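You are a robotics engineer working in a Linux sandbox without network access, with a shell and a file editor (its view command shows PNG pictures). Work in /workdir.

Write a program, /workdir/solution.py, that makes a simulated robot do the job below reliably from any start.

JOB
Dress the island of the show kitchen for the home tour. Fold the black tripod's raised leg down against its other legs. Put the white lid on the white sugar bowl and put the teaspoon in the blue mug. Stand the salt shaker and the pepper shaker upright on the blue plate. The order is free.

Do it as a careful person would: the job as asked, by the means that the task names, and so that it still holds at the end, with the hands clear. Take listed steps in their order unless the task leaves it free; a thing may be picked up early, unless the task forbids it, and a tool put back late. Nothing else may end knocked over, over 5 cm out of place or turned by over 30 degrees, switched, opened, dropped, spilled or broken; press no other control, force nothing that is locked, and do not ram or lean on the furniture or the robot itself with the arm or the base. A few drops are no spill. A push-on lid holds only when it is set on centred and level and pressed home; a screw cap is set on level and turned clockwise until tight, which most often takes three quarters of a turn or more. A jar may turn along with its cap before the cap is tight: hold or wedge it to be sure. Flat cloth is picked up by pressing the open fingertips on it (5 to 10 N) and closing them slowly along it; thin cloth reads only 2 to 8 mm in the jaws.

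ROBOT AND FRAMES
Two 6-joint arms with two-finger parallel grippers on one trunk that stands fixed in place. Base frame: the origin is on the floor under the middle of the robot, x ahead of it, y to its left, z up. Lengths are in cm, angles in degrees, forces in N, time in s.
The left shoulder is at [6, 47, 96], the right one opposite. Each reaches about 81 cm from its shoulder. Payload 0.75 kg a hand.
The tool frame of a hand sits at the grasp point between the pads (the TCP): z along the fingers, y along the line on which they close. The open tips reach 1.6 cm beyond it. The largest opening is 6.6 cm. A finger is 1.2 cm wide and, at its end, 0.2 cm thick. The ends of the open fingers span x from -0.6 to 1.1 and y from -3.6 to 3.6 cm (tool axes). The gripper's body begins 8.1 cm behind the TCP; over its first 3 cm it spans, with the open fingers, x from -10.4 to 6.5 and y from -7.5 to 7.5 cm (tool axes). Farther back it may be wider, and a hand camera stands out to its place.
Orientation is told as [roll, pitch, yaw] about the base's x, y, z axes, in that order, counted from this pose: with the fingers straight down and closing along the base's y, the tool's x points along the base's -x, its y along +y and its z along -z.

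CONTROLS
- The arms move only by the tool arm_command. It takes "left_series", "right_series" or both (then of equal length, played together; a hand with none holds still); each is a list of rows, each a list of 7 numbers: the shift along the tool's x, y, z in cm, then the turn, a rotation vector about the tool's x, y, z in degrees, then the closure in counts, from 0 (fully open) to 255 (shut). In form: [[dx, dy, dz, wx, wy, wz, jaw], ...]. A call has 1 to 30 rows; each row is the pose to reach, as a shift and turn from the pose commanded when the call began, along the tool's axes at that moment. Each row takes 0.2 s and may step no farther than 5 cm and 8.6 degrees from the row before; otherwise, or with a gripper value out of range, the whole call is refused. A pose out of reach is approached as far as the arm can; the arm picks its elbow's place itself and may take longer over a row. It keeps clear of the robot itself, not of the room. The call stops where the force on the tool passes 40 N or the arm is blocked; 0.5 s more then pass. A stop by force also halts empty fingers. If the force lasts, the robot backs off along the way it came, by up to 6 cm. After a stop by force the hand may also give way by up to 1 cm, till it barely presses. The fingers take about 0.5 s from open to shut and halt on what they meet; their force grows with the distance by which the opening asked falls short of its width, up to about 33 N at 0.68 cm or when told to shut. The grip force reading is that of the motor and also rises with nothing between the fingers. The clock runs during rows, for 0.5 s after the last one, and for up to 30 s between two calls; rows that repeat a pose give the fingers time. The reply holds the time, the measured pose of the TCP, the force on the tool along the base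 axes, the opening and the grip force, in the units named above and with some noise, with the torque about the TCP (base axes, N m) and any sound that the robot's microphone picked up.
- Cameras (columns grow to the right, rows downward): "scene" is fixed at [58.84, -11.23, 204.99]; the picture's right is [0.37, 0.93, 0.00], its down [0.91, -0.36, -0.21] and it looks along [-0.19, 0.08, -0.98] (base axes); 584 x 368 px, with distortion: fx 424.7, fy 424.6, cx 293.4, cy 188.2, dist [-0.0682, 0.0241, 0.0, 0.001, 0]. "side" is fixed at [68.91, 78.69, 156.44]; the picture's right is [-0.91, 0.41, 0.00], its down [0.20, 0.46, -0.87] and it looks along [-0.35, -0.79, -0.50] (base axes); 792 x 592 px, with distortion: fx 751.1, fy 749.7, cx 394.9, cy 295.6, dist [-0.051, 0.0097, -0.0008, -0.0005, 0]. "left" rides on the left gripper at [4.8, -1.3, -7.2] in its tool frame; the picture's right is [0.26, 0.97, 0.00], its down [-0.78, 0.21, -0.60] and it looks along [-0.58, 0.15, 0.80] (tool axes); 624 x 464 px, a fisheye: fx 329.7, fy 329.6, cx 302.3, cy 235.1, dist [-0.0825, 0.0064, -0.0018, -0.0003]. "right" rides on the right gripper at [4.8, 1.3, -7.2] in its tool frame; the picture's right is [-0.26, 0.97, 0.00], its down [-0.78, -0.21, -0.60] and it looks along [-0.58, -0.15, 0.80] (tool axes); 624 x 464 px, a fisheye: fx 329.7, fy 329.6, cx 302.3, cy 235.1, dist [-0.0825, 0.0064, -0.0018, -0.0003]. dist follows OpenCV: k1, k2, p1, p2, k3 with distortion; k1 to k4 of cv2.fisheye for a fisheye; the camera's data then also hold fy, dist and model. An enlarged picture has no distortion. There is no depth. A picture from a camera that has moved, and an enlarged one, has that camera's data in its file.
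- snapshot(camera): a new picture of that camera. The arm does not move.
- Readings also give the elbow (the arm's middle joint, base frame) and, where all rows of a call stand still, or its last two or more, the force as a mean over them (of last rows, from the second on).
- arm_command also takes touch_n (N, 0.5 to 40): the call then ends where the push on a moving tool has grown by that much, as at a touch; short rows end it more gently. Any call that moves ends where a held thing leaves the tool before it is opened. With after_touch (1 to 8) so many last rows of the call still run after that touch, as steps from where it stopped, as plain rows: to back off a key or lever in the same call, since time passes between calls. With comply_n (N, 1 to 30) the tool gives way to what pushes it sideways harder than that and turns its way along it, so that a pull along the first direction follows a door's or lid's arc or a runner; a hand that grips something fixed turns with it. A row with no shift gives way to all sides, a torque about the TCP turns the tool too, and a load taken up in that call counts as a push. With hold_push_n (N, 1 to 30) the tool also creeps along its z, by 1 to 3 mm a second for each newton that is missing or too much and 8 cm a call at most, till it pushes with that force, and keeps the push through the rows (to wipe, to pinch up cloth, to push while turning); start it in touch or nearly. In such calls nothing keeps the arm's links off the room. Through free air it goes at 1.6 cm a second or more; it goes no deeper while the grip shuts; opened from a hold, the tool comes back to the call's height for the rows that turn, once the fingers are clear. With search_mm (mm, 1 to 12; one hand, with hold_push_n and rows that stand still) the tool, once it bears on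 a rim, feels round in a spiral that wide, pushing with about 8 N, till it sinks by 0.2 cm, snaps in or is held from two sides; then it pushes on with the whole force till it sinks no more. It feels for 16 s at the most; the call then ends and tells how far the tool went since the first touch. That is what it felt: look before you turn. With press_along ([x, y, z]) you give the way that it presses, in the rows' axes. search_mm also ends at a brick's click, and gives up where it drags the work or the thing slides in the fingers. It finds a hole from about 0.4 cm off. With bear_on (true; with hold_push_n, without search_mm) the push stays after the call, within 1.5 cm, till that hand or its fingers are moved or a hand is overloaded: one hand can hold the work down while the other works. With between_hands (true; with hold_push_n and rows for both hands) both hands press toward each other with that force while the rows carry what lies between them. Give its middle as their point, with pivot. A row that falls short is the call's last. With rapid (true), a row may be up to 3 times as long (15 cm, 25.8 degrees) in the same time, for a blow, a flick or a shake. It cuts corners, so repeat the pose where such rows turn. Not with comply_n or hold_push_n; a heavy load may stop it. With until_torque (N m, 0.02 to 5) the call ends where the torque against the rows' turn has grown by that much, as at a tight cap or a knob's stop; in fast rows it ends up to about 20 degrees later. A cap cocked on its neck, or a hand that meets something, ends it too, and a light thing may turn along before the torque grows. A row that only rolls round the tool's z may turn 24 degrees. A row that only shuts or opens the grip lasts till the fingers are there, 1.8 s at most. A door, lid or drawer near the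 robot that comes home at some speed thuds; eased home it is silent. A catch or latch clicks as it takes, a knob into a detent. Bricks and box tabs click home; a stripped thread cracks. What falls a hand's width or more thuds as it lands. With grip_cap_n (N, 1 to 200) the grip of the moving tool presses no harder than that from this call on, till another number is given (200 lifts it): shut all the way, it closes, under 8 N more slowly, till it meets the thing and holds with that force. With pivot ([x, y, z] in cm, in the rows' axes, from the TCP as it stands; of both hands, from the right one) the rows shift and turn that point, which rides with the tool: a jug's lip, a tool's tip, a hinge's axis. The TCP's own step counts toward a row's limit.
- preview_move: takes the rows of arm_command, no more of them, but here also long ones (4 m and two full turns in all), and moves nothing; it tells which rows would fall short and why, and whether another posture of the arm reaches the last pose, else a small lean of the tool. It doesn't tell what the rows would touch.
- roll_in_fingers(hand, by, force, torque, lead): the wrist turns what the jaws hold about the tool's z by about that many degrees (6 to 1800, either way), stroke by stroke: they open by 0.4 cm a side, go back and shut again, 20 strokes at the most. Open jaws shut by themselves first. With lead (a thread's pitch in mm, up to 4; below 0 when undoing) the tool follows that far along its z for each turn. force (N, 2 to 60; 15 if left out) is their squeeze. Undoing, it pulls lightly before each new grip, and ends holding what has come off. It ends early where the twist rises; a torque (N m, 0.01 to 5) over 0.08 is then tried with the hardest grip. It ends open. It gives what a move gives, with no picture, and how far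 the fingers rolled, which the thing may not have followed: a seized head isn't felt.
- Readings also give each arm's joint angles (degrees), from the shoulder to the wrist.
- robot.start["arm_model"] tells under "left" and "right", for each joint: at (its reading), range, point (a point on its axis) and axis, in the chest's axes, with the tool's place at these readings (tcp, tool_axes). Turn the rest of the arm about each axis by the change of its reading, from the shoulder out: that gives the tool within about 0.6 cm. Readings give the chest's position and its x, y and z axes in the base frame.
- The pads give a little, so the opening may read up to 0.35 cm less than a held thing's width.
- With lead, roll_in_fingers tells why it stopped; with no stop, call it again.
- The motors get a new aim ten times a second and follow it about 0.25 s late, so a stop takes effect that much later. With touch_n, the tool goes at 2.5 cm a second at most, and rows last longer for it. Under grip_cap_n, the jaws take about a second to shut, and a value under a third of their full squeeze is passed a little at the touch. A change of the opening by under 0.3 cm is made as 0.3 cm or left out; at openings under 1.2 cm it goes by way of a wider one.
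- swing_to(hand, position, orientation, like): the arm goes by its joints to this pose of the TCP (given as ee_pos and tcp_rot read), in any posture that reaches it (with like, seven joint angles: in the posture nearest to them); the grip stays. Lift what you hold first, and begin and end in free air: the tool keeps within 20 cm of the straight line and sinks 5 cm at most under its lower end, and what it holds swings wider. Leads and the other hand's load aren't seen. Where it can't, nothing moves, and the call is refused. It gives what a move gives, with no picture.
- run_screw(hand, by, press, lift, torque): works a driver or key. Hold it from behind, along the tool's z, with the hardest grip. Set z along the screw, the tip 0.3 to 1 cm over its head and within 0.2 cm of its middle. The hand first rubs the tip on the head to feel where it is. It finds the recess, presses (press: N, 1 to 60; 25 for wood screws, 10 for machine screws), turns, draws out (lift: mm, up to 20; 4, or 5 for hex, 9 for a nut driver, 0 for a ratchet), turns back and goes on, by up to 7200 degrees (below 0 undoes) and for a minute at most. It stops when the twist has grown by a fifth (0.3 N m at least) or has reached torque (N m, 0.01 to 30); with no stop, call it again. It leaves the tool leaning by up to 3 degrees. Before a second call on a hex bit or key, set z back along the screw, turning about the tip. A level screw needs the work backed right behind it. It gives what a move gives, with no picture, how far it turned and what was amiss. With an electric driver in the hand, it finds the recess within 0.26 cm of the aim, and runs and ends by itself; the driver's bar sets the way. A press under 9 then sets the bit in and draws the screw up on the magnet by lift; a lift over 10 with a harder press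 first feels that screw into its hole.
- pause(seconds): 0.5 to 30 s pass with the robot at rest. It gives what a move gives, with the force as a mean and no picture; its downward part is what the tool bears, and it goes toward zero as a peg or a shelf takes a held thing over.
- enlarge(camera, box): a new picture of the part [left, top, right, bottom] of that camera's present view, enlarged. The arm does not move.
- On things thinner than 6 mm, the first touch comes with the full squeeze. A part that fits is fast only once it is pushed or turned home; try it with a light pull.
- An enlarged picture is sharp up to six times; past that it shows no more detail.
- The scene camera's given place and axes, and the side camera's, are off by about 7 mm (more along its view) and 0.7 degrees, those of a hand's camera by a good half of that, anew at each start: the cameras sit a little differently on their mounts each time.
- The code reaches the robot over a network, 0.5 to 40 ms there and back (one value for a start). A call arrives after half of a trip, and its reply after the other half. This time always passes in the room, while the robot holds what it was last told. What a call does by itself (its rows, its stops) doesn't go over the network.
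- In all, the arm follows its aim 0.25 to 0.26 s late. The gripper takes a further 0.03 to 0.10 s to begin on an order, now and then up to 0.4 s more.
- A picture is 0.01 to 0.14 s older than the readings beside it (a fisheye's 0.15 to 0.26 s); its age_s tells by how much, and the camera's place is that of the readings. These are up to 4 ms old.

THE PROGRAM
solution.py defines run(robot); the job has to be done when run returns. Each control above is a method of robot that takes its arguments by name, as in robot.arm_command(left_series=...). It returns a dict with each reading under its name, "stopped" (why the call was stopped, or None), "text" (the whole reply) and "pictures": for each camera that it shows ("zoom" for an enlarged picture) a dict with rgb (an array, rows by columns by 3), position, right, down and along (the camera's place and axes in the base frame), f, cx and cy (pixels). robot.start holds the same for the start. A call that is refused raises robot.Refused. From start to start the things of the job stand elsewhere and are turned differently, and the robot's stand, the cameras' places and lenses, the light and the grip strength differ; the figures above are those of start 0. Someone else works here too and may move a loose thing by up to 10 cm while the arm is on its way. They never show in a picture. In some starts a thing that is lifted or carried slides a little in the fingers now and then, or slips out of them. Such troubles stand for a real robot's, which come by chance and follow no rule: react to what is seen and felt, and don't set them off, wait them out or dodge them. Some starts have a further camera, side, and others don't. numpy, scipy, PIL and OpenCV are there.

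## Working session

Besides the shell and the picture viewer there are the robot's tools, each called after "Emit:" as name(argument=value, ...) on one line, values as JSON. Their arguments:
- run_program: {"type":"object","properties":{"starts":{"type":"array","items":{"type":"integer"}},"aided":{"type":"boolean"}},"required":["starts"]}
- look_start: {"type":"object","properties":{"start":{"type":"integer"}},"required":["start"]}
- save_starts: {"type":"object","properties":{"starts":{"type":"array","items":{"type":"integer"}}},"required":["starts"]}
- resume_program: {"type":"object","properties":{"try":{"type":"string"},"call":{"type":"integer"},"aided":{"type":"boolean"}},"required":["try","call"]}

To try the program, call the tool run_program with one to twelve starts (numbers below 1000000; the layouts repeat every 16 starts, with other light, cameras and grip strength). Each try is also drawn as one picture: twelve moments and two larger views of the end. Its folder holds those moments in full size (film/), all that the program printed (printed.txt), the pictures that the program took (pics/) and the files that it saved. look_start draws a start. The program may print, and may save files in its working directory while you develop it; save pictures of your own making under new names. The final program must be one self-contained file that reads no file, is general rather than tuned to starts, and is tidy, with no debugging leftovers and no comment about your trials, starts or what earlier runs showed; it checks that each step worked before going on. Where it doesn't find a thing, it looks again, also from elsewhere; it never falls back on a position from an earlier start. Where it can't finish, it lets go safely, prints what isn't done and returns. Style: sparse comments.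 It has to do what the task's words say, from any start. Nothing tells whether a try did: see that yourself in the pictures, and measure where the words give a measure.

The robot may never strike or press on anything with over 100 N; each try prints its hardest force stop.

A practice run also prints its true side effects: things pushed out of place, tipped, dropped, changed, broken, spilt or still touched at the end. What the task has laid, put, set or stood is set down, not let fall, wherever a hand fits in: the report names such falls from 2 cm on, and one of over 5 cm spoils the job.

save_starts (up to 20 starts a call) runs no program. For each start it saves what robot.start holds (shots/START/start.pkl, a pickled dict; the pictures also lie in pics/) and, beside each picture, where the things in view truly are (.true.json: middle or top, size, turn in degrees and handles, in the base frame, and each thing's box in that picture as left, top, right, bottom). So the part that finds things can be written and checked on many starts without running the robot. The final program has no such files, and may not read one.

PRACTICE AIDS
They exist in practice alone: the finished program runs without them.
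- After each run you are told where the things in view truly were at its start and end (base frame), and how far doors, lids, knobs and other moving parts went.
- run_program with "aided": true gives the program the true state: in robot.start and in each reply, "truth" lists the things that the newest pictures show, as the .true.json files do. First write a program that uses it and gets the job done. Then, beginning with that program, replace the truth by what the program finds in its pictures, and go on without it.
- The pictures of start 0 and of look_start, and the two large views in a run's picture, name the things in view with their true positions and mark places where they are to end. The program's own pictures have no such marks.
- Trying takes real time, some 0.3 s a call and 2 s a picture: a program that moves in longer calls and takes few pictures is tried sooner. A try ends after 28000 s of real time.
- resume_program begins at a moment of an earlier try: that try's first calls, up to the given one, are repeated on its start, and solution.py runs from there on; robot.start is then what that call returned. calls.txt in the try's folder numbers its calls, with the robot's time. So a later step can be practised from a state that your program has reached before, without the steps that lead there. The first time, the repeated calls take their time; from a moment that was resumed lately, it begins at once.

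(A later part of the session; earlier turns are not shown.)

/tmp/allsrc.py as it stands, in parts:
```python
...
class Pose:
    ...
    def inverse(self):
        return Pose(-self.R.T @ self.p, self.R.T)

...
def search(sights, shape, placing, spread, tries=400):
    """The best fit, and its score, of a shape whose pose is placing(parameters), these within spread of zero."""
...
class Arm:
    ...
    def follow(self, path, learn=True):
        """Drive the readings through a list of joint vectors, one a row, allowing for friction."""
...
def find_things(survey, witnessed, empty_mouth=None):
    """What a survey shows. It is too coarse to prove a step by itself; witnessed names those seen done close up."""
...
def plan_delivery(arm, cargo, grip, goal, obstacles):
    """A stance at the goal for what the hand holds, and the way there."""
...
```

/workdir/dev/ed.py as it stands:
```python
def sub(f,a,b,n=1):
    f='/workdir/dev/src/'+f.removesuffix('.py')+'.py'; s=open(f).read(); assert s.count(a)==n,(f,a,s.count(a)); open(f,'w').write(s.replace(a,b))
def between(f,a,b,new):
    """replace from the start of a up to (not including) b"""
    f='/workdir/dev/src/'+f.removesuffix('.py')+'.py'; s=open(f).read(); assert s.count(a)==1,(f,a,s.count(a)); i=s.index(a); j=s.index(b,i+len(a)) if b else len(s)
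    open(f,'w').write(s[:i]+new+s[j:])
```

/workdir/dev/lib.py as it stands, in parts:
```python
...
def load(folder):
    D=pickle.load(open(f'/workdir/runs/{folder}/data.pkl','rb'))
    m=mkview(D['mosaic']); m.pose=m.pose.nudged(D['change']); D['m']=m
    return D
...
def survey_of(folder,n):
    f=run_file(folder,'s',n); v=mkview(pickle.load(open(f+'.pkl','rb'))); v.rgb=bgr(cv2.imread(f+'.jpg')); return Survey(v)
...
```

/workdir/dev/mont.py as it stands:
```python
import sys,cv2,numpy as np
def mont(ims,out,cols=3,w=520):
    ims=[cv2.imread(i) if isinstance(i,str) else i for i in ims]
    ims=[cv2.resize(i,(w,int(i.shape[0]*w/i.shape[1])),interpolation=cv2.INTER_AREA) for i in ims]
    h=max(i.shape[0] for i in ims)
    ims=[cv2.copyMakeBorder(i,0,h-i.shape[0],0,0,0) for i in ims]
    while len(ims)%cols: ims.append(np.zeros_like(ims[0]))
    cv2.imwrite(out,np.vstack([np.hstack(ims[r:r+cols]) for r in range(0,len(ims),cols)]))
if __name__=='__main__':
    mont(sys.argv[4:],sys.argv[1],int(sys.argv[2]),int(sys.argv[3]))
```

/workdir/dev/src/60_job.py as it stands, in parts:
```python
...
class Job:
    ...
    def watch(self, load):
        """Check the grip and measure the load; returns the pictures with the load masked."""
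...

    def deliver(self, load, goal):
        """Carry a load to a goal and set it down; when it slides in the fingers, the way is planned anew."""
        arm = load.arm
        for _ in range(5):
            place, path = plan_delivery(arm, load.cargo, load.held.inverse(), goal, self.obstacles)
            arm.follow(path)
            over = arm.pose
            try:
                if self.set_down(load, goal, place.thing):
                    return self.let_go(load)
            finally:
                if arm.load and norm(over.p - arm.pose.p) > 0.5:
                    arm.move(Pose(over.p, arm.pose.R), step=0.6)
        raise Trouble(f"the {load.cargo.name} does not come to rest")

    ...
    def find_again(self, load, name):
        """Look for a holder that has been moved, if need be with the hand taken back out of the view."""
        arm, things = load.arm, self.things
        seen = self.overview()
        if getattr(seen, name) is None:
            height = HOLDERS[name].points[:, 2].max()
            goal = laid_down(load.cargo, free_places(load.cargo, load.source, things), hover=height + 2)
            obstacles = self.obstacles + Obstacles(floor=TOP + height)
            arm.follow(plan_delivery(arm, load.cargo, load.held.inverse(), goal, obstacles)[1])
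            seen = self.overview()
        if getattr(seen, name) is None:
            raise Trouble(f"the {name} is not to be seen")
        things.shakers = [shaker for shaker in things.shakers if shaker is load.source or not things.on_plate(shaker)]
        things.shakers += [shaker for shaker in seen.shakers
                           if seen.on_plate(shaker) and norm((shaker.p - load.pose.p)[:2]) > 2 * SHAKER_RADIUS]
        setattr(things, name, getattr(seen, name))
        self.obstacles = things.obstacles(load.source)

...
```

```bash
cd /workdir; sed -n 1,94p dev/src/15_shapes.py; cat dev/t_log.py; cat dev/t_top4.py; cat dev/t_top3.py; cat dev/lying.py
```

```text
# ---------------------------------------------------------------- shapes and their outlines

def lathe(*profile, axes=np.eye(3)):
    """Convex slices of a round body, from (radius, height) pairs."""
    turn = np.radians(np.arange(0, 360, 7.5))
    rings = [np.c_[r * np.cos(turn), r * np.sin(turn), np.full(len(turn), z)] @ axes.T for r, z in profile]
    return [np.r_[a, b] for a, b in zip(rings, rings[1:])]


def bar(*stations):
    """Convex pieces of a bar along x, from (x, z, half width, half thickness) at each station."""
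    section = np.array([(y * a, z * b) for a, b in ((1, 0.6), (0.8, 1)) for y in (-1, 1) for z in (-1, 1)])
    rings = [np.c_[np.full(8, x), section * (width, depth) + (0, z)] for x, z, width, depth in stations]
    return [np.r_[a, b] for a, b in zip(rings, rings[1:])]


def strokes(radius, height, slant):
    """Short strokes round a circle, at a slant to its radius."""
    return np.array([[rot_z(a) @ [radius, 0, height], rot_z(a + slant)[:, 0]] for a in range(0, 360, 10)])


def lines_across(places, half_width, height, count=8):
    """Strokes along y at these places along x."""
    return np.array([[(x, y, height), (0, 1, 0)] for x in places for y in np.linspace(-half_width, half_width, count)])


@dataclass
class Shape:
    """Layers of convex parts, front to back, and the tone of each layer.

    Marks and sheen are strokes (point, direction) within the outline, of which only marks are
    sharp edges. Unseen parts only stand in the way.
    """
    layers: list
    tones: tuple = ()
    round: bool = True
    marks: np.ndarray = ()
    sheen: np.ndarray = ()
    unseen: list = field(default_factory=list)

    @property
    def parts(self):
        return [part for layer in self.layers for part in layer]

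    @property
    def points(self):
        return np.concatenate(self.parts + self.unseen)


LID_SEAT, KNOB_HEIGHT = 5.8, 3.1
LID = Shape([lathe((3.85, 0.7), (3.92, 0.85), (3.82, 1.02), (2.4, 1.52), (0.68, 1.88), (0.52, 2.1), (0.52, 2.55),
                   (0.93, 2.9), (0.97, 3.15), (0.87, 3.5), (0.7, 3.6))], ("white",),
            unseen=lathe((3.28, 0), (3.32, 0.7)))
BOWL = Shape([lathe((3.5, 6.45), (3.5, 6.46)),
              lathe((2.8, 0), (2.85, 0.5), (3.6, 1.1), (4.2, 2.0), (4.45, 3.0), (4.38, 3.9), (4.08, 4.9),
                    (3.82, 5.7), (3.92, 5.95), (3.92, 6.4), (3.8, 6.5))], ("shade", "white"))
COVERED_BOWL = Shape([[part + LID_SEAT * UP for part in LID.layers[0]], BOWL.layers[1]], ("white",))

MUG_FLOOR, MUG_RIM, MUG_MOUTH = 0.7, 9.5, 3.5
MUG_HANDLE = bar((3.9, 7.8, 0.6, 0.5), (5.8, 7.9, 0.6, 0.5), (7.3, 6.3, 0.6, 1.3))
MUG = Shape([lathe((MUG_MOUTH, 9.45), (MUG_MOUTH, 9.46)),
             lathe((3.4, 0), (3.8, 0.5), *[(3.88, z) for z in np.linspace(2, MUG_RIM, 5)])], ("grey", "blue"),
            unseen=MUG_HANDLE)
FILLED_MUG = replace(MUG, unseen=MUG_HANDLE + lathe((6.5, MUG_RIM), (6.5, 14)))

PLATE_FLOOR, PLATE_FLAT = 0.6, 5.85
PLATE = Shape([lathe((5.8, 0), (9.95, 1.8), (9.95, 2.0))], ("blue",))
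HOLLOW_PLATE = Shape([lathe((9.95, 0), (9.95, PLATE_FLOOR))],
                     unseen=[lathe((1, 0), (1, top))[0] + rot_z(turn) @ [radius, 0, 0]
                             for turn in range(0, 360, 12) for radius, top in ((7.2, 1.3), (9, 2))])

SHAKER_RADIUS, CAP_HEIGHT = 2.1, 8.1
SHAKER = Shape([lathe((1.67, 6.84), (1.67, 7.84), (1.5, 8.1), (0.9, 8.66), (0.3, 8.82)),
                lathe((1.68, 3.35), (1.63, 5.2)), lathe((1.79, 0.45), (1.68, 3.35))],
               unseen=lathe((SHAKER_RADIUS, 0), (2.0, 3), (1.85, 5.8)))
# From above, a cap mirrors the room in radial sectors round a plain middle.
CAP = Shape([lathe((1.52, CAP_HEIGHT), (1.52, CAP_HEIGHT + 0.01))], ("chrome",),
            sheen=np.r_[strokes(0.8, 8.55, 90), strokes(1.15, 8.35, 0), strokes(1.3, 8.2, 0)])
# A toppled shaker's frame lies on the counter under its middle, x toward the cap, of which only the core shines.
ON_ITS_SIDE = Pose(np.array([-4.4, 0, SHAKER_RADIUS]), rot_y(92.6))
TOPPLED = Shape([[ON_ITS_SIDE.apply(part) for part in layer]
                 for layer in [lathe((1.4, 6.9), (1.4, 7.9), (0.9, 8.3)), *SHAKER.layers[1:]]],
                ("chrome",), round=False, unseen=list(map(ON_ITS_SIDE.apply, SHAKER.layers[0] + SHAKER.unseen)))
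FLANKS = np.array([[(x, y, 2.0), (1, 0, 0)] for x in np.linspace(-3.8, 0.7, 20) for y in (-1.72, 1.72)])
TOPPLED_FROM_ABOVE = replace(TOPPLED, sheen=np.r_[FLANKS, lines_across((-3.95, 0.8), 1.5, 3.0, 14)])

SPOON_HANDLE = [(x, z, width, 0.08) for x, z, width in (
    (-6.9, 0.22, 0.27), (-6.6, 0.17, 0.44), (-5.6, 0.1, 0.45), (-4, 0.32, 0.41), (-2, 0.7, 0.32), (0, 1.08, 0.24),
    (1.7, 1.3, 0.2), (2.8, 1.12, 0.26))]
SPOON_BOWL = np.concatenate(lathe((1, 0.97), (0.85, 0.5), (0.45, 0.1), (0.1, 0))) * (2.2, 1.43, 1) + (4.85, 0, 0)
SPOON = Shape([bar(*SPOON_HANDLE) + [SPOON_BOWL]], ("steel",), round=False)



# ---- development logging (not part of the final program)
import pickle as _pk, time as _tm, traceback as _tb
np.set_printoptions(precision=2, suppress=True, linewidth=200)
_LOG = {"n": 0, "t0": _tm.time(), "rec": [], "clock": 0}
def _log(*a):
    with open("log.txt", "a") as f: print("%4d/%4d" % (_tm.time() - _LOG["t0"], _LOG["clock"]), *a, file=f)
def _wrap(owner, name, after):
    get = (lambda: globals()[name]) if owner is None else (lambda: owner.__dict__[name])
    raw = get(); static = isinstance(raw, staticmethod); fn = raw.__func__ if static else raw
    def w(*a, **k):
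        try: r = fn(*a, **k)
        except Trouble as e:
            if not getattr(e, "seen", 0): _log("TROUBLE in", name, e); e.seen = 1
            raise
        after(r, *a, **k); return r
    if owner is None: globals()[name] = w
    else: setattr(owner, name, staticmethod(w) if static else w)
def _name(shape): return next((k for k, v in globals().items() if v is shape), "?")
def _tr(r, arm, reply):
    _LOG["clock"] = reply.get("clock", 0); arm.force = np.array(reply[arm.side + "_contact_force"]); arm.gf = reply[arm.side + "_grasp_force"]
_wrap(Arm, "take_readings", _tr)
_wrap(Arm, "command", lambda *a, **k: None)
_wrap(Arm, "line", lambda *a, **k: None)
_wrap(Arm, "follow", lambda r, arm, path, learn=True: _log("   follow", arm.side[0], len(path), "at", arm.pose.p, "err", (arm.pose.p - arm.true_pose(path[-1]).p), "q", arm.read.round().astype(int), "F", arm.force.round().astype(int), "gap", arm.gap))
_wrap(Arm, "open_to", lambda r, arm, gap, rows=1: _log("   jaw", round(gap, 2), "->", arm.gap, arm.gf))
def _shot(sights, shape, pose, tag):
    ns = []
    for edges in sights:
        _LOG["n"] += 1; v = edges.view; ns.append(_LOG["n"])
        im = np.ascontiguousarray(v.rgb[..., ::-1]); im = (255 * (im / 255.) ** .75).astype(np.uint8)
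        cv2.drawContours(im, cv2.findContours(edges.hidden, cv2.RETR_LIST, cv2.CHAIN_APPROX_NONE)[0], -1, (255, 128, 0), 1)
        px = v.project(pose.apply(edges.outline(shape, pose)[0][::3]))
        for p in px[edges.visible(px)]: cv2.circle(im, (int(round(p[0])), int(round(p[1]))), 1, (0, 0, 255), -1)
        cv2.putText(im, "%d %s" % (_LOG["n"], tag), (5, 20), 0, .6, (0, 255, 0), 2)
        cv2.imwrite("v%03d.jpg" % _LOG["n"], im)
        _pk.dump(dict(view=v.__dict__ | {"pose": (v.pose.p, v.pose.R), "rgb": cv2.imencode(".jpg", v.rgb, [1, 96])[1]}, hidden=np.packbits(edges.hidden), shape=_name(shape), pose=(pose.p, pose.R), tag=tag), open("v%03d.pkl" % _LOG["n"], "wb"))
    return "#" + ",".join(map(str, ns))
def _scores(sights, shape, pose): return np.array([fit_score([e], shape, pose) for e in sights])
_confirm = confirm
def confirm(sights, name, shape, pose, *a):
    try: r = _confirm(sights, name, shape, pose, *a)
    except Trouble as e:
        _log("  confirm FAILED", name, _shot(sights, shape, pose, name + " failed"), _scores(sights, shape, pose)); e.seen = 1
        raise
    _log("  confirm", name, _shot(sights, shape, r, name), _scores(sights, shape, r), "shift", (r.p - pose.p)[:2], round(norm(to_rotvec(r.R @ pose.R.T)), 1))
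    return r
_measure = Load.measure
def _m(load, *sights):
    before = load.pose; _measure(load, *sights); w = load.pose; sh = load.cargo.shape
    _log("  held", load.cargo.name, _shot(sights, sh, w, "held"), _scores(sights, sh, before), "->", _scores(sights, sh, w), "moved", w.p - before.p, "turn %.1f" % norm(to_rotvec(w.R @ before.R.T)), "at", w.p, "axis", unit(w.R @ np.diff(load.cargo.spine, axis=0)[0]), "gap", load.arm.gap)
Load.measure = _m
def _things(r, survey, *a):
    _LOG["n"] += 1
    cv2.imwrite("s%03d.jpg" % _LOG["n"], survey.view.rgb[..., ::-1], [1, 95])
    _pk.dump(survey.view.__dict__ | {"pose": (survey.view.pose.p, survey.view.pose.R), "rgb": None}, open("s%03d.pkl" % _LOG["n"], "wb"))
    _log("SURVEY #%d" % _LOG["n"], {k: (v.p[:2].round(2).tolist() if isinstance(v, Pose) else [s.p.round(2).tolist() for s in v] if isinstance(v, list) else v) for k, v in r.__dict__.items() if k not in ("clutter", "mouth")})
_wrap(None, "find_things", _things)
_wrap(None, "plan_transfer", lambda r, arms, cargo, src, goal, th: _log("PLAN", cargo.name, goal.holder, r and (r.arm.side, round(r.cost, 1), round(angle_between((r.pick.thing @ r.grip).R[:, 2], -UP)))))
_wrap(None, "plan_delivery", lambda r, *a: _log("DELIVER", r[0].thing.p, round(r[0].cost, 1), len(r[1])))
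_wrap(Job, "set_down", lambda r, job, load, goal, place: _log("  SET_DOWN", r, "apart %.2f" % load.apart(load.pose, place)))
_wrap(None, "lie_of", lambda r, sights, cargo, found: len(cargo.lies) > 1 and _log("  LIE", r.R[2, 2] > 0, np.array([search(sights, cargo.shape, on_counter(found @ l), [0.6, 0.6, 5])[1] for l in cargo.lies])))
_wrap(None, "perch_of", lambda r, sights, cargo, found: _log("  PERCH", r.p, r.R[:, 2]))
_wrap(Job, "search_from_hands", lambda r, job: _log("HAND SEARCH", job.things.complete()))
def _open(r, sights, tripod):
    fits = [(o, search(sights, UPPER_LEG, lambda x: on_counter(tripod)(x[:2]) @ leg_pose(o, x[2]), [0.5, 0.6, 8], tries=600)) for o in (0, 5, 9)]
    x = fits[0][1][0]; pose = on_counter(tripod)(x[:2]) @ leg_pose(0, x[2])
    _log("  FOLDED", r, x, _shot(sights, UPPER_LEG, pose, "leg"), [round(f[1][1], 2) for f in fits], "tripod", tripod.p, "%.2f" % heading(tripod.R[:, 0]))
_wrap(None, "lies_folded", _open)
_wrap(Job, "watch", lambda *a: None)
_wrap(Job, "take", lambda *a: None)
_wrap(None, "plan_fold", lambda r, *a: _log("FOLD", r[0].side))
def _cal(r, job):
    _log("CALIBRATED", [len(a.sightings) for a in job.arms], np.array([a.sight_errors(a.calibration).std() for a in job.arms]))
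    _pk.dump([a.calibration for a in job.arms], open("cal.pkl", "wb"))
_wrap(Job, "calibrate", _cal)
_run = run
def run(robot):
    try: _run(robot)
    except Exception: _log(_tb.format_exc()); print(_tb.format_exc()[-600:])
    _log("END", _tm.strftime("%H:%M:%S", _tm.gmtime(_LOG["t0"])), _tm.strftime("%H:%M:%S", _tm.gmtime()))
from lying import *
import time
def setup(f):
    class St: start=pickle.load(open(f'/workdir/shots/{int(f.split("start")[1])%16}/start.pkl','rb'))
    arms=[Arm(St,s) for s in ('left','right')]
    for a,c in zip(arms,pickle.load(open(f'/workdir/runs/{f}/cal.pkl','rb'))): a.calibration=c; a.read=parked(a)
    return arms,pickle.load(open(f'/tmp/th_{f}.pkl','rb'))
if __name__=='__main__':
  for f in list(TRUE)[int(sys.argv[1])::2]:
    arms,th=setup(f)
    for k in range(len(th.toppled)):
        th.toppled=th.toppled[::-1]; src=th.toppled[0]
        t=time.time(); g=stood_up(arms,th); pl=plan_transfer(arms,TOPPLED_CARGO,[src],g,th)
        npk=sum(len(picks_of(a,TOPPLED_CARGO,gr,src,th.obstacles(src))) for a in arms for gr,c in TOPPLED_CARGO.grips)
        out=pl and (pl.arm.side,float(round(pl.cost,1)),round(angle_between((pl.source@pl.grip).R[:,2],-UP)),(pl.place.thing@ON_ITS_SIDE).p)
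        st=None
        if pl is None or pl.cost>AWKWARD:
            st=plan_staging(arms,TOPPLED_CARGO,src,g,th); st=st and (st.arm.side,float(round(st.cost,1)),st.place.thing.p,round(heading(st.place.thing.R[:,0])))
        print(f,src.p,round(heading(src.R[:,0])),'places',len(g.places),'picks',npk,out,st,round(time.time()-t),flush=True)
from lying import *
import os
for f in list(TRUE)[int(sys.argv[1])::2]:
    th=find_things(survey_of(f,last(f)),{'leg','lid','teaspoon'} if '59' in f else set())
    pickle.dump(th,open(f'/tmp/th_{f}.pkl','wb')); print(f,len(th.toppled),len(th.shakers))
from lib import *
TRUE={'021_start0':[(53.8,14.3,93.4),(56.8,25.8,93.3)],'021_start1':[(64.8,25.6,94.2),(45.4,41.0,93.4)],'021_start2':[(68.8,27.8,94),(52.2,32.9,93.3)],
'021_start3':[(63.7,29.7,94)],'021_start4':[(52.3,9.3,93.4),(54.3,20.8,93.4)],'021_start5':[(41.8,-5.9,93.3),(56.7,29,93.4)],'021_start7':[(46,15.2,93.4),(43.3,23.1,93.3)],
'021_start9':[(53.9,1.5,93.3),(49.3,39.9,93.4)],'021_start12':[(29.4,42,93.4)],'021_start13':[(54.9,4.1,94),(50.2,33.9,93.3)],'020_start59':[(37.7,15.8,93.4)]}
def last(f): return 94 if f=='020_start59' else int(sorted(glob.glob(f'/workdir/runs/{f}/s*.pkl'))[-1][-7:-4])
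```

```bash
cd /workdir; python - <<'E'
import glob,re,collections
ch=collections.defaultdict(list)
for f in sorted(glob.glob('runs/018_*/log.txt')+glob.glob('runs/020_*/log.txt')+glob.glob('runs/022_*/log.txt')):
    last=None;name=None;pend=False
    for l in open(f):
        m=re.search(r'held (\w+) .*moved \[(.*?)\] turn ([\d.]+).*gap ([\d.]+)',l)
        if 'DELIVER' in l: pend=True; n=l.split()[-1]
        if m:
            g=float(m[4])
            if pend and last is not None:
                ch[m[1]].append((round(g-last,2),m[2],m[3],f.split('/')[1],n))
            pend=False; last=g
for k,v in ch.items():
    print(k,len(v),collections.Counter(a[0] for a in v).most_common())
    for a in v:
        if abs(a[0])>0.03: print('   ',a)
    print('  len',sorted(int(a[-1]) for a in v)[::max(1,len(v)//10)])
E
```

```text
lid 29 [(0.0, 27), (-0.02, 1), (-0.01, 1)]
  len [3, 3, 6, 15, 16, 17, 17, 18, 19, 19, 22, 24, 24, 25, 28]
teaspoon 34 [(0.0, 27), (-0.02, 2), (-0.01, 1), (-0.04, 1), (-0.05, 1), (-0.03, 1), (-0.07, 1)]
    (-0.04, ' 0.14  0.08 -0.07', '0.0', '018_start52', '32')
    (-0.05, '-0.05 -0.11  0.07', '0.0', '020_start55', '35')
    (-0.07, ' 0. -0.  0.', '0.0', '020_start62', '34')
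  len [3, 6, 16, 32, 33, 35, 41, 44, 45, 48, 50, 52]
shaker 92 [(0.0, 64), (-0.03, 4), (-0.06, 3), (-0.04, 3), (-0.05, 3), (-0.02, 2), (-0.1, 2), (-0.21, 1), (-0.31, 1), (0.04, 1), (0.03, 1), (-0.19, 1), (0.08, 1), (0.07, 1), (-0.13, 1), (0.1, 1), (-0.01, 1), (-0.62, 1)]
    (-0.06, ' 0.    0.08 -0.12', '0.0', '018_start45', '15')
    (-0.04, ' 0.05  0.07 -0.05', '0.0', '018_start47', '19')
    (-0.05, ' 0.   -0.01 -0.34', '0.0', '018_start49', '18')
    (-0.1, ' 0.04 -0.01 -0.8 ', '3.1', '018_start51', '19')
    (-0.05, '-0.05 -0.12 -0.16', '0.0', '020_start54', '19')
    (-0.21, ' 0.29 -0.9  -2.44', '1.4', '020_start58', '21')
    (-0.04, ' 0.05  0.09 -0.17', '0.0', '020_start58', '32')
    (-0.31, '-0.2   0.23 -1.81', '3.3', '020_start62', '21')
    (-0.1, ' 0.08  0.02 -0.62', '3.2', '020_start64', '26')
    (0.04, ' 0.35  0.28 -1.5 ', '2.0', '020_start64', '11')
    (-0.19, '-0.11  0.08  0.1 ', '0.0', '022_start0', '12')
    (0.08, '-0.16  0.11 -0.04', '0.0', '022_start0', '12')
    (-0.04, '-0.09  0.04 -0.34', '0.0', '022_start0', '17')
    (0.07, '-0.03 -0.06  0.03', '0.0', '022_start13', '12')
    (-0.13, ' 0.1  -0.03 -1.68', '1.4', '022_start2', '17')
    (0.1, ' 0.01  0.01 -0.04', '0.0', '022_start2', '20')
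    (-0.05, ' 0.94  0.5  -0.61', '0.8', '022_start2', '43')
    (-0.06, '-0.09 -0.15 -0.17', '0.0', '022_start3', '11')
    (-0.06, '-0.14 -0.17  0.27', '0.0', '022_start3', '34')
    (-0.62, '-0.55 -0.49 -2.55', '4.4', '022_start7', '19')
  len [3, 11, 12, 15, 18, 19, 20, 21, 24, 32, 43]
```

```bash
cd /workdir; for s in 3 4 12 13; do echo == $s; grep -v "follow\|jaw\|confirm\|held" runs/022_start$s/log.txt | cut -c1-330 | tail -8; ls runs/022_start$s/s*.jpg | tail -1; done; cat dev/lib.py
```

```text
== 3
1486/ 579 PLAN shaker None None
1487/ 579 PLAN shaker None None
1555/ 579 SURVEY #37 {'tripod': [40.03, 9.81], 'opening': 2, 'folded': True, 'lid': [44.32, -8.65], 'bowl': [58.41, -4.53], 'covered': False, 'mug': [45.73, -27.37], 'filled': False, 'spoon': [31.92, -11.19], 'plate': [63.15, 28.27], 'shakers': [[53.19, 43.92, 91.5]], 'toppled': [[66.21, 31.1, 92.1]]}
1561/ 579 PLAN shaker plate ('left', np.float64(8.9), 61)
1600/ 769 DELIVER [64.6  25.76 92.1 ] 7.4 24
1627/ 787   SET_DOWN True apart 0.06
1688/ 803 SURVEY #56 {'tripod': [40.04, 9.81], 'opening': 2, 'folded': True, 'lid': [44.32, -8.65], 'bowl': [58.41, -4.53], 'covered': False, 'mug': [45.72, -27.39], 'filled': False, 'spoon': [31.92, -11.32], 'plate': [63.13, 28.3], 'shakers': [[64.61, 25.78, 92.1]], 'toppled': [[66.79, 31.29, 92.1]]}
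1688/ 803 END 17:27:01 17:55:09
runs/022_start3/s056.jpg
== 4
1134/ 430 SURVEY #23 {'tripod': [50.21, -9.64], 'opening': 0, 'folded': True, 'lid': [55.16, -21.51], 'bowl': [71.91, -25.93], 'covered': False, 'mug': [55.1, -38.17], 'filled': False, 'spoon': [42.97, -32.24], 'plate': [66.2, 12.04], 'shakers': [], 'toppled': [[55.24, 19.49, 91.5], [52.58, 6.14, 91.5]]}
1135/ 430 PLAN shaker None None
1148/ 430 PLAN shaker None None
1266/ 430 SURVEY #24 {'tripod': [50.21, -9.64], 'opening': 0, 'folded': True, 'lid': [55.16, -21.51], 'bowl': [71.91, -25.93], 'covered': False, 'mug': [55.1, -38.17], 'filled': False, 'spoon': [42.97, -32.23], 'plate': [66.2, 12.04], 'shakers': [], 'toppled': [[55.24, 19.49, 91.5], [52.58, 6.14, 91.5]]}
1266/ 430 PLAN shaker None None
1276/ 430 PLAN shaker None None
1362/ 430 SURVEY #25 {'tripod': [50.2, -9.63], 'opening': 0, 'folded': True, 'lid': [55.16, -21.51], 'bowl': [71.91, -25.93], 'covered': False, 'mug': [55.1, -38.17], 'filled': False, 'spoon': [42.97, -32.24], 'plate': [66.2, 12.04], 'shakers': [], 'toppled': [[55.24, 19.49, 91.5], [52.58, 6.14, 91.5]]}
1362/ 430 END 17:27:01 17:49:44
runs/022_start4/s025.jpg
== 12
1249/ 405 SURVEY #23 {'tripod': [39.98, 19.96], 'opening': 4, 'folded': True, 'lid': [36.21, 8.91], 'bowl': [66.22, 8.19], 'covered': False, 'mug': [44.83, -8.58], 'filled': False, 'spoon': [32.49, -12.54], 'plate': [53.51, 49.63], 'shakers': [], 'toppled': [[53.77, 45.76, 92.1], [43.6, 57.59, 91.5]]}
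1250/ 405 PLAN shaker None None
1262/ 405 PLAN shaker None None
1350/ 405 SURVEY #24 {'tripod': [39.98, 19.96], 'opening': 5, 'folded': True, 'lid': [36.21, 8.91], 'bowl': [66.22, 8.19], 'covered': False, 'mug': [44.83, -8.58], 'filled': False, 'spoon': [32.54, -12.48], 'plate': [53.51, 49.63], 'shakers': [], 'toppled': [[53.77, 45.76, 92.1], [43.63, 57.55, 91.5]]}
1351/ 405 PLAN shaker None None
1364/ 405 PLAN shaker None None
1437/ 405 SURVEY #25 {'tripod': [39.98, 19.96], 'opening': 5, 'folded': True, 'lid': [36.21, 8.91], 'bowl': [66.22, 8.19], 'covered': False, 'mug': [44.83, -8.58], 'filled': False, 'spoon': [32.49, -12.54], 'plate': [53.51, 49.63], 'shakers': [], 'toppled': [[53.77, 45.76, 92.1], [43.6, 57.59, 91.5]]}
1437/ 405 END 17:27:02 17:51:00
runs/022_start12/s025.jpg
== 13
1273/ 429 SURVEY #23 {'tripod': [40.56, -10.0], 'opening': 0, 'folded': True, 'lid': [42.03, -20.5], 'bowl': [54.76, -21.97], 'covered': False, 'mug': [45.34, -47.03], 'filled': False, 'spoon': [34.58, -33.11], 'plate': [57.65, 6.97], 'shakers': [], 'toppled': [[56.27, 3.22, 92.1], [50.31, 34.27, 91.5]]}
1274/ 429 PLAN shaker None None
1281/ 429 PLAN shaker None None
1383/ 429 SURVEY #24 {'tripod': [40.67, -10.01], 'opening': 1, 'folded': True, 'lid': [42.03, -20.5], 'bowl': [54.76, -21.97], 'covered': False, 'mug': [45.29, -47.11], 'filled': False, 'spoon': [34.58, -33.11], 'plate': [57.68, 6.98], 'shakers': [], 'toppled': [[56.27, 3.21, 92.1], [50.31, 34.27, 91.5]]}
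1383/ 429 PLAN shaker None None
1387/ 429 PLAN shaker None None
1481/ 429 SURVEY #25 {'tripod': [40.47, -10.01], 'opening': 0, 'folded': True, 'lid': [42.03, -20.5], 'bowl': [54.76, -21.97], 'covered': False, 'mug': [45.32, -47.07], 'filled': False, 'spoon': [34.58, -33.11], 'plate': [57.65, 6.97], 'shakers': [], 'toppled': [[56.27, 3.22, 92.1], [50.31, 34.27, 91.5]]}
1481/ 429 END 17:27:01 17:51:43
runs/022_start13/s025.jpg
"""dev helper: load the sources as one module and rebuild saved data"""
import glob,pickle,json,sys,types
sys.path.insert(0,'/workdir/dev')
src=''.join(open(f).read() for f in sorted(glob.glob('/workdir/dev/src/[0-9]*.py')))
import os
open(f'/tmp/allsrc{os.getpid()}.tmp','w').write(src); os.replace(f'/tmp/allsrc{os.getpid()}.tmp','/tmp/allsrc.py')
sys.path.insert(0,'/tmp')
from allsrc import *
import allsrc
from mont import mont
np.set_printoptions(precision=2,suppress=True,linewidth=170)
def mkview(d):
    v=View.__new__(View); v.__dict__.update(d); v.pose=Pose(*d['pose']); return v
def truth(i):
    T={}
    for f in glob.glob(f'/workdir/shots/{i%16}/pics/*.true.json'):
        for t in json.load(open(f))['things']: T[t['name']]=t
    return T
def load(folder):
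    D=pickle.load(open(f'/workdir/runs/{folder}/data.pkl','rb'))
    m=mkview(D['mosaic']); m.pose=m.pose.nudged(D['change']); D['m']=m
    return D
def bgr(x): return np.ascontiguousarray(x[...,::-1])
def crop(view,point,half,scale):
    c=view.project(point); M=np.array([[scale,0,half*scale-scale*c[0]],[0,scale,half*scale-scale*c[1]]],float)
    im=cv2.warpAffine(view.rgb,M,(int(2*half*scale),)*2,flags=cv2.INTER_CUBIC)
    return bgr(im),(lambda P: view.project(P)*scale+M[:,2])
def dots(im,px,col=(0,0,255),r=1):
    for p in np.reshape(px,(-1,2)):
        if np.isfinite(p).all() and abs(p).max()<1e5: cv2.circle(im,(int(round(p[0])),int(round(p[1]))),r,col,-1)
FOLD={0:'008_start0',**{i:f'009_start{i}' for i in range(1,9)},**{i:f'010_start{i}' for i in range(9,16)}}
def circle(c,r,z,n=48):
    a=np.linspace(0,2*np.pi,n,endpoint=False); return np.c_[c[0]+r*np.cos(a),c[1]+r*np.sin(a),np.full(n,z)]
def mugaxis(T):
    t=T['mug']; a=np.radians(t['yaw']); return np.array(t['centre'][:2])-1.85*np.array([np.cos(a),np.sin(a)])
class Fake:
    def __init__(s,start): s.start=start
def arms_of(D):
    arms=[Arm(Fake(D['start']),s) for s in ('left','right')]
    for a,c in zip(arms,D['cal']): a.calibration=c
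    return arms
def plane(v,o,e1,e2,r1,r2,s,step=1):
    u=np.arange(*r1,s); z=np.arange(r2[1],r2[0],-s)
    G=o+u[None,:,None]*e1+z[:,None,None]*e2
    im=bgr(v.sample(G)[0]).copy(); im=(255*(im/255.)**0.6).astype(np.uint8)
    for k in range(int(np.ceil(r1[0]/step))*step,int(r1[1])+1,step):
        for h in range(int(np.ceil(r2[0]/step))*step,int(r2[1])+1,step): cv2.drawMarker(im,(int((k-r1[0])/s),int((r2[1]-h)/s)),(0,0,255) if k%10 and h%10 else (0,255,0),cv2.MARKER_CROSS,7)
    return im
def gauge(i):
    R,t=json.load(open(f'/workdir/runs/{FOLD[i%16]}/gauge.json')); return lambda c:np.array(R)@np.array(c)[:2]+t
def run_file(folder,kind,n):
    folder=glob.glob(f'/workdir/runs/*{folder}')[-1]
    return [f[:-4] for f in (f'{folder}/{kind}{n:03d}.pkl',f'{folder}/{kind}{n:02d}.pkl') if glob.glob(f)][0]
def survey_of(folder,n):
    f=run_file(folder,'s',n); v=mkview(pickle.load(open(f+'.pkl','rb'))); v.rgb=bgr(cv2.imread(f+'.jpg')); return Survey(v)
def edges_of(folder,n):
    d=pickle.load(open(run_file(folder,'v',n)+'.pkl','rb')); v=mkview(d['view'])
    if v.rgb.ndim<3: v.rgb=cv2.imdecode(v.rgb,1)
    h,w=v.rgb.shape[:2]
    return Edges(v,np.unpackbits(d['hidden'])[:h*w].reshape(h,w).copy()),Pose(*d['pose']),d
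def pic(f):
    d=json.load(open(f[:-4]+'.json')); d['rgb']=bgr(cv2.imread(f)); return d
class Replay:
    """serves a run's saved pictures in order"""
    class Refused(Exception): pass
    def __init__(s,folder):
        s.folder=glob.glob(f'/workdir/runs/*{folder}')[-1]; n=int(s.folder.split('start')[-1])
        s.start=pickle.load(open(f'/workdir/shots/{n%16}/start.pkl','rb'))
        s.files=sorted(glob.glob(s.folder+'/pics/*.png'),key=lambda f:int(f.split('/')[-1].split('_')[0]))[4:]
    def next(s,kind):
        while not s.files[0].endswith(kind+'.png'): s.files.pop(0)
        s.last=s.files.pop(0); return {'pictures':{kind:pic(s.last)}}
    def snapshot(s,camera): return s.next(camera)
    def enlarge(s,camera,box): return s.next('zoom')
```

```bash
cd /workdir/dev; python - <<'E'
from ed import *
sub('60_job.py','''    def deliver(self, load, goal):
''','''    def convey(self, load, path):
        """Follow a path in short legs, till the fingers tell that the load has slid; tells whether it got there."""
        arm, gap = load.arm, load.arm.gap
        for leg in np.array_split(path, math.ceil(len(path) / 3)):
            arm.follow(leg)
            if abs(arm.gap - gap) > 0.15:
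                self.watch(load)
                return False
        return True

    def deliver(self, load, goal):
''')
sub('60_job.py','''        for _ in range(5):
            place, path = plan_delivery(arm, load.cargo, load.held.inverse(), goal, self.obstacles)
            arm.follow(path)
''','''        for _ in range(7):
            place, path = plan_delivery(arm, load.cargo, load.held.inverse(), goal, self.obstacles)
            if not self.convey(load, path):
                continue
''')
sub('60_job.py','''            arm.follow(plan_delivery(arm, load.cargo, load.held.inverse(), goal, obstacles)[1])
''','''            self.convey(load, plan_delivery(arm, load.cargo, load.held.inverse(), goal, obstacles)[1])
''')
E
cat > t_top5.py <<'E'
from lying import *
F={'022_start3':56,'022_start4':25,'022_start12':25,'022_start13':25}
if __name__=='__main__':
  for f in list(F)[int(sys.argv[1])::2]:
    th=find_things(survey_of(f,F[f]),set())
    pickle.dump(th,open(f'/tmp/th_{f}.pkl','wb')); print(f,len(th.toppled),len(th.shakers))
E
(python t_top5.py 0 & python t_top5.py 1; wait); ls /tmp/th_*; python mont.py m.png 2 900 ../runs/022_start3/s056.jpg ../runs/022_start4/s025.jpg ../runs/022_start12/s025.jpg ../runs/022_start13/s025.jpg
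```

```text
022_start4 2 0
022_start13 2 0
022_start3 1 1
022_start12 2 0
/tmp/th_020_start59.pkl
/tmp/th_021_start0.pkl
/tmp/th_021_start1.pkl
/tmp/th_021_start12.pkl
/tmp/th_021_start13.pkl
/tmp/th_021_start2.pkl
/tmp/th_021_start3.pkl
/tmp/th_021_start4.pkl
/tmp/th_021_start5.pkl
/tmp/th_021_start7.pkl
/tmp/th_021_start9.pkl
/tmp/th_022_start12.pkl
/tmp/th_022_start13.pkl
/tmp/th_022_start3.pkl
/tmp/th_022_start4.pkl
```

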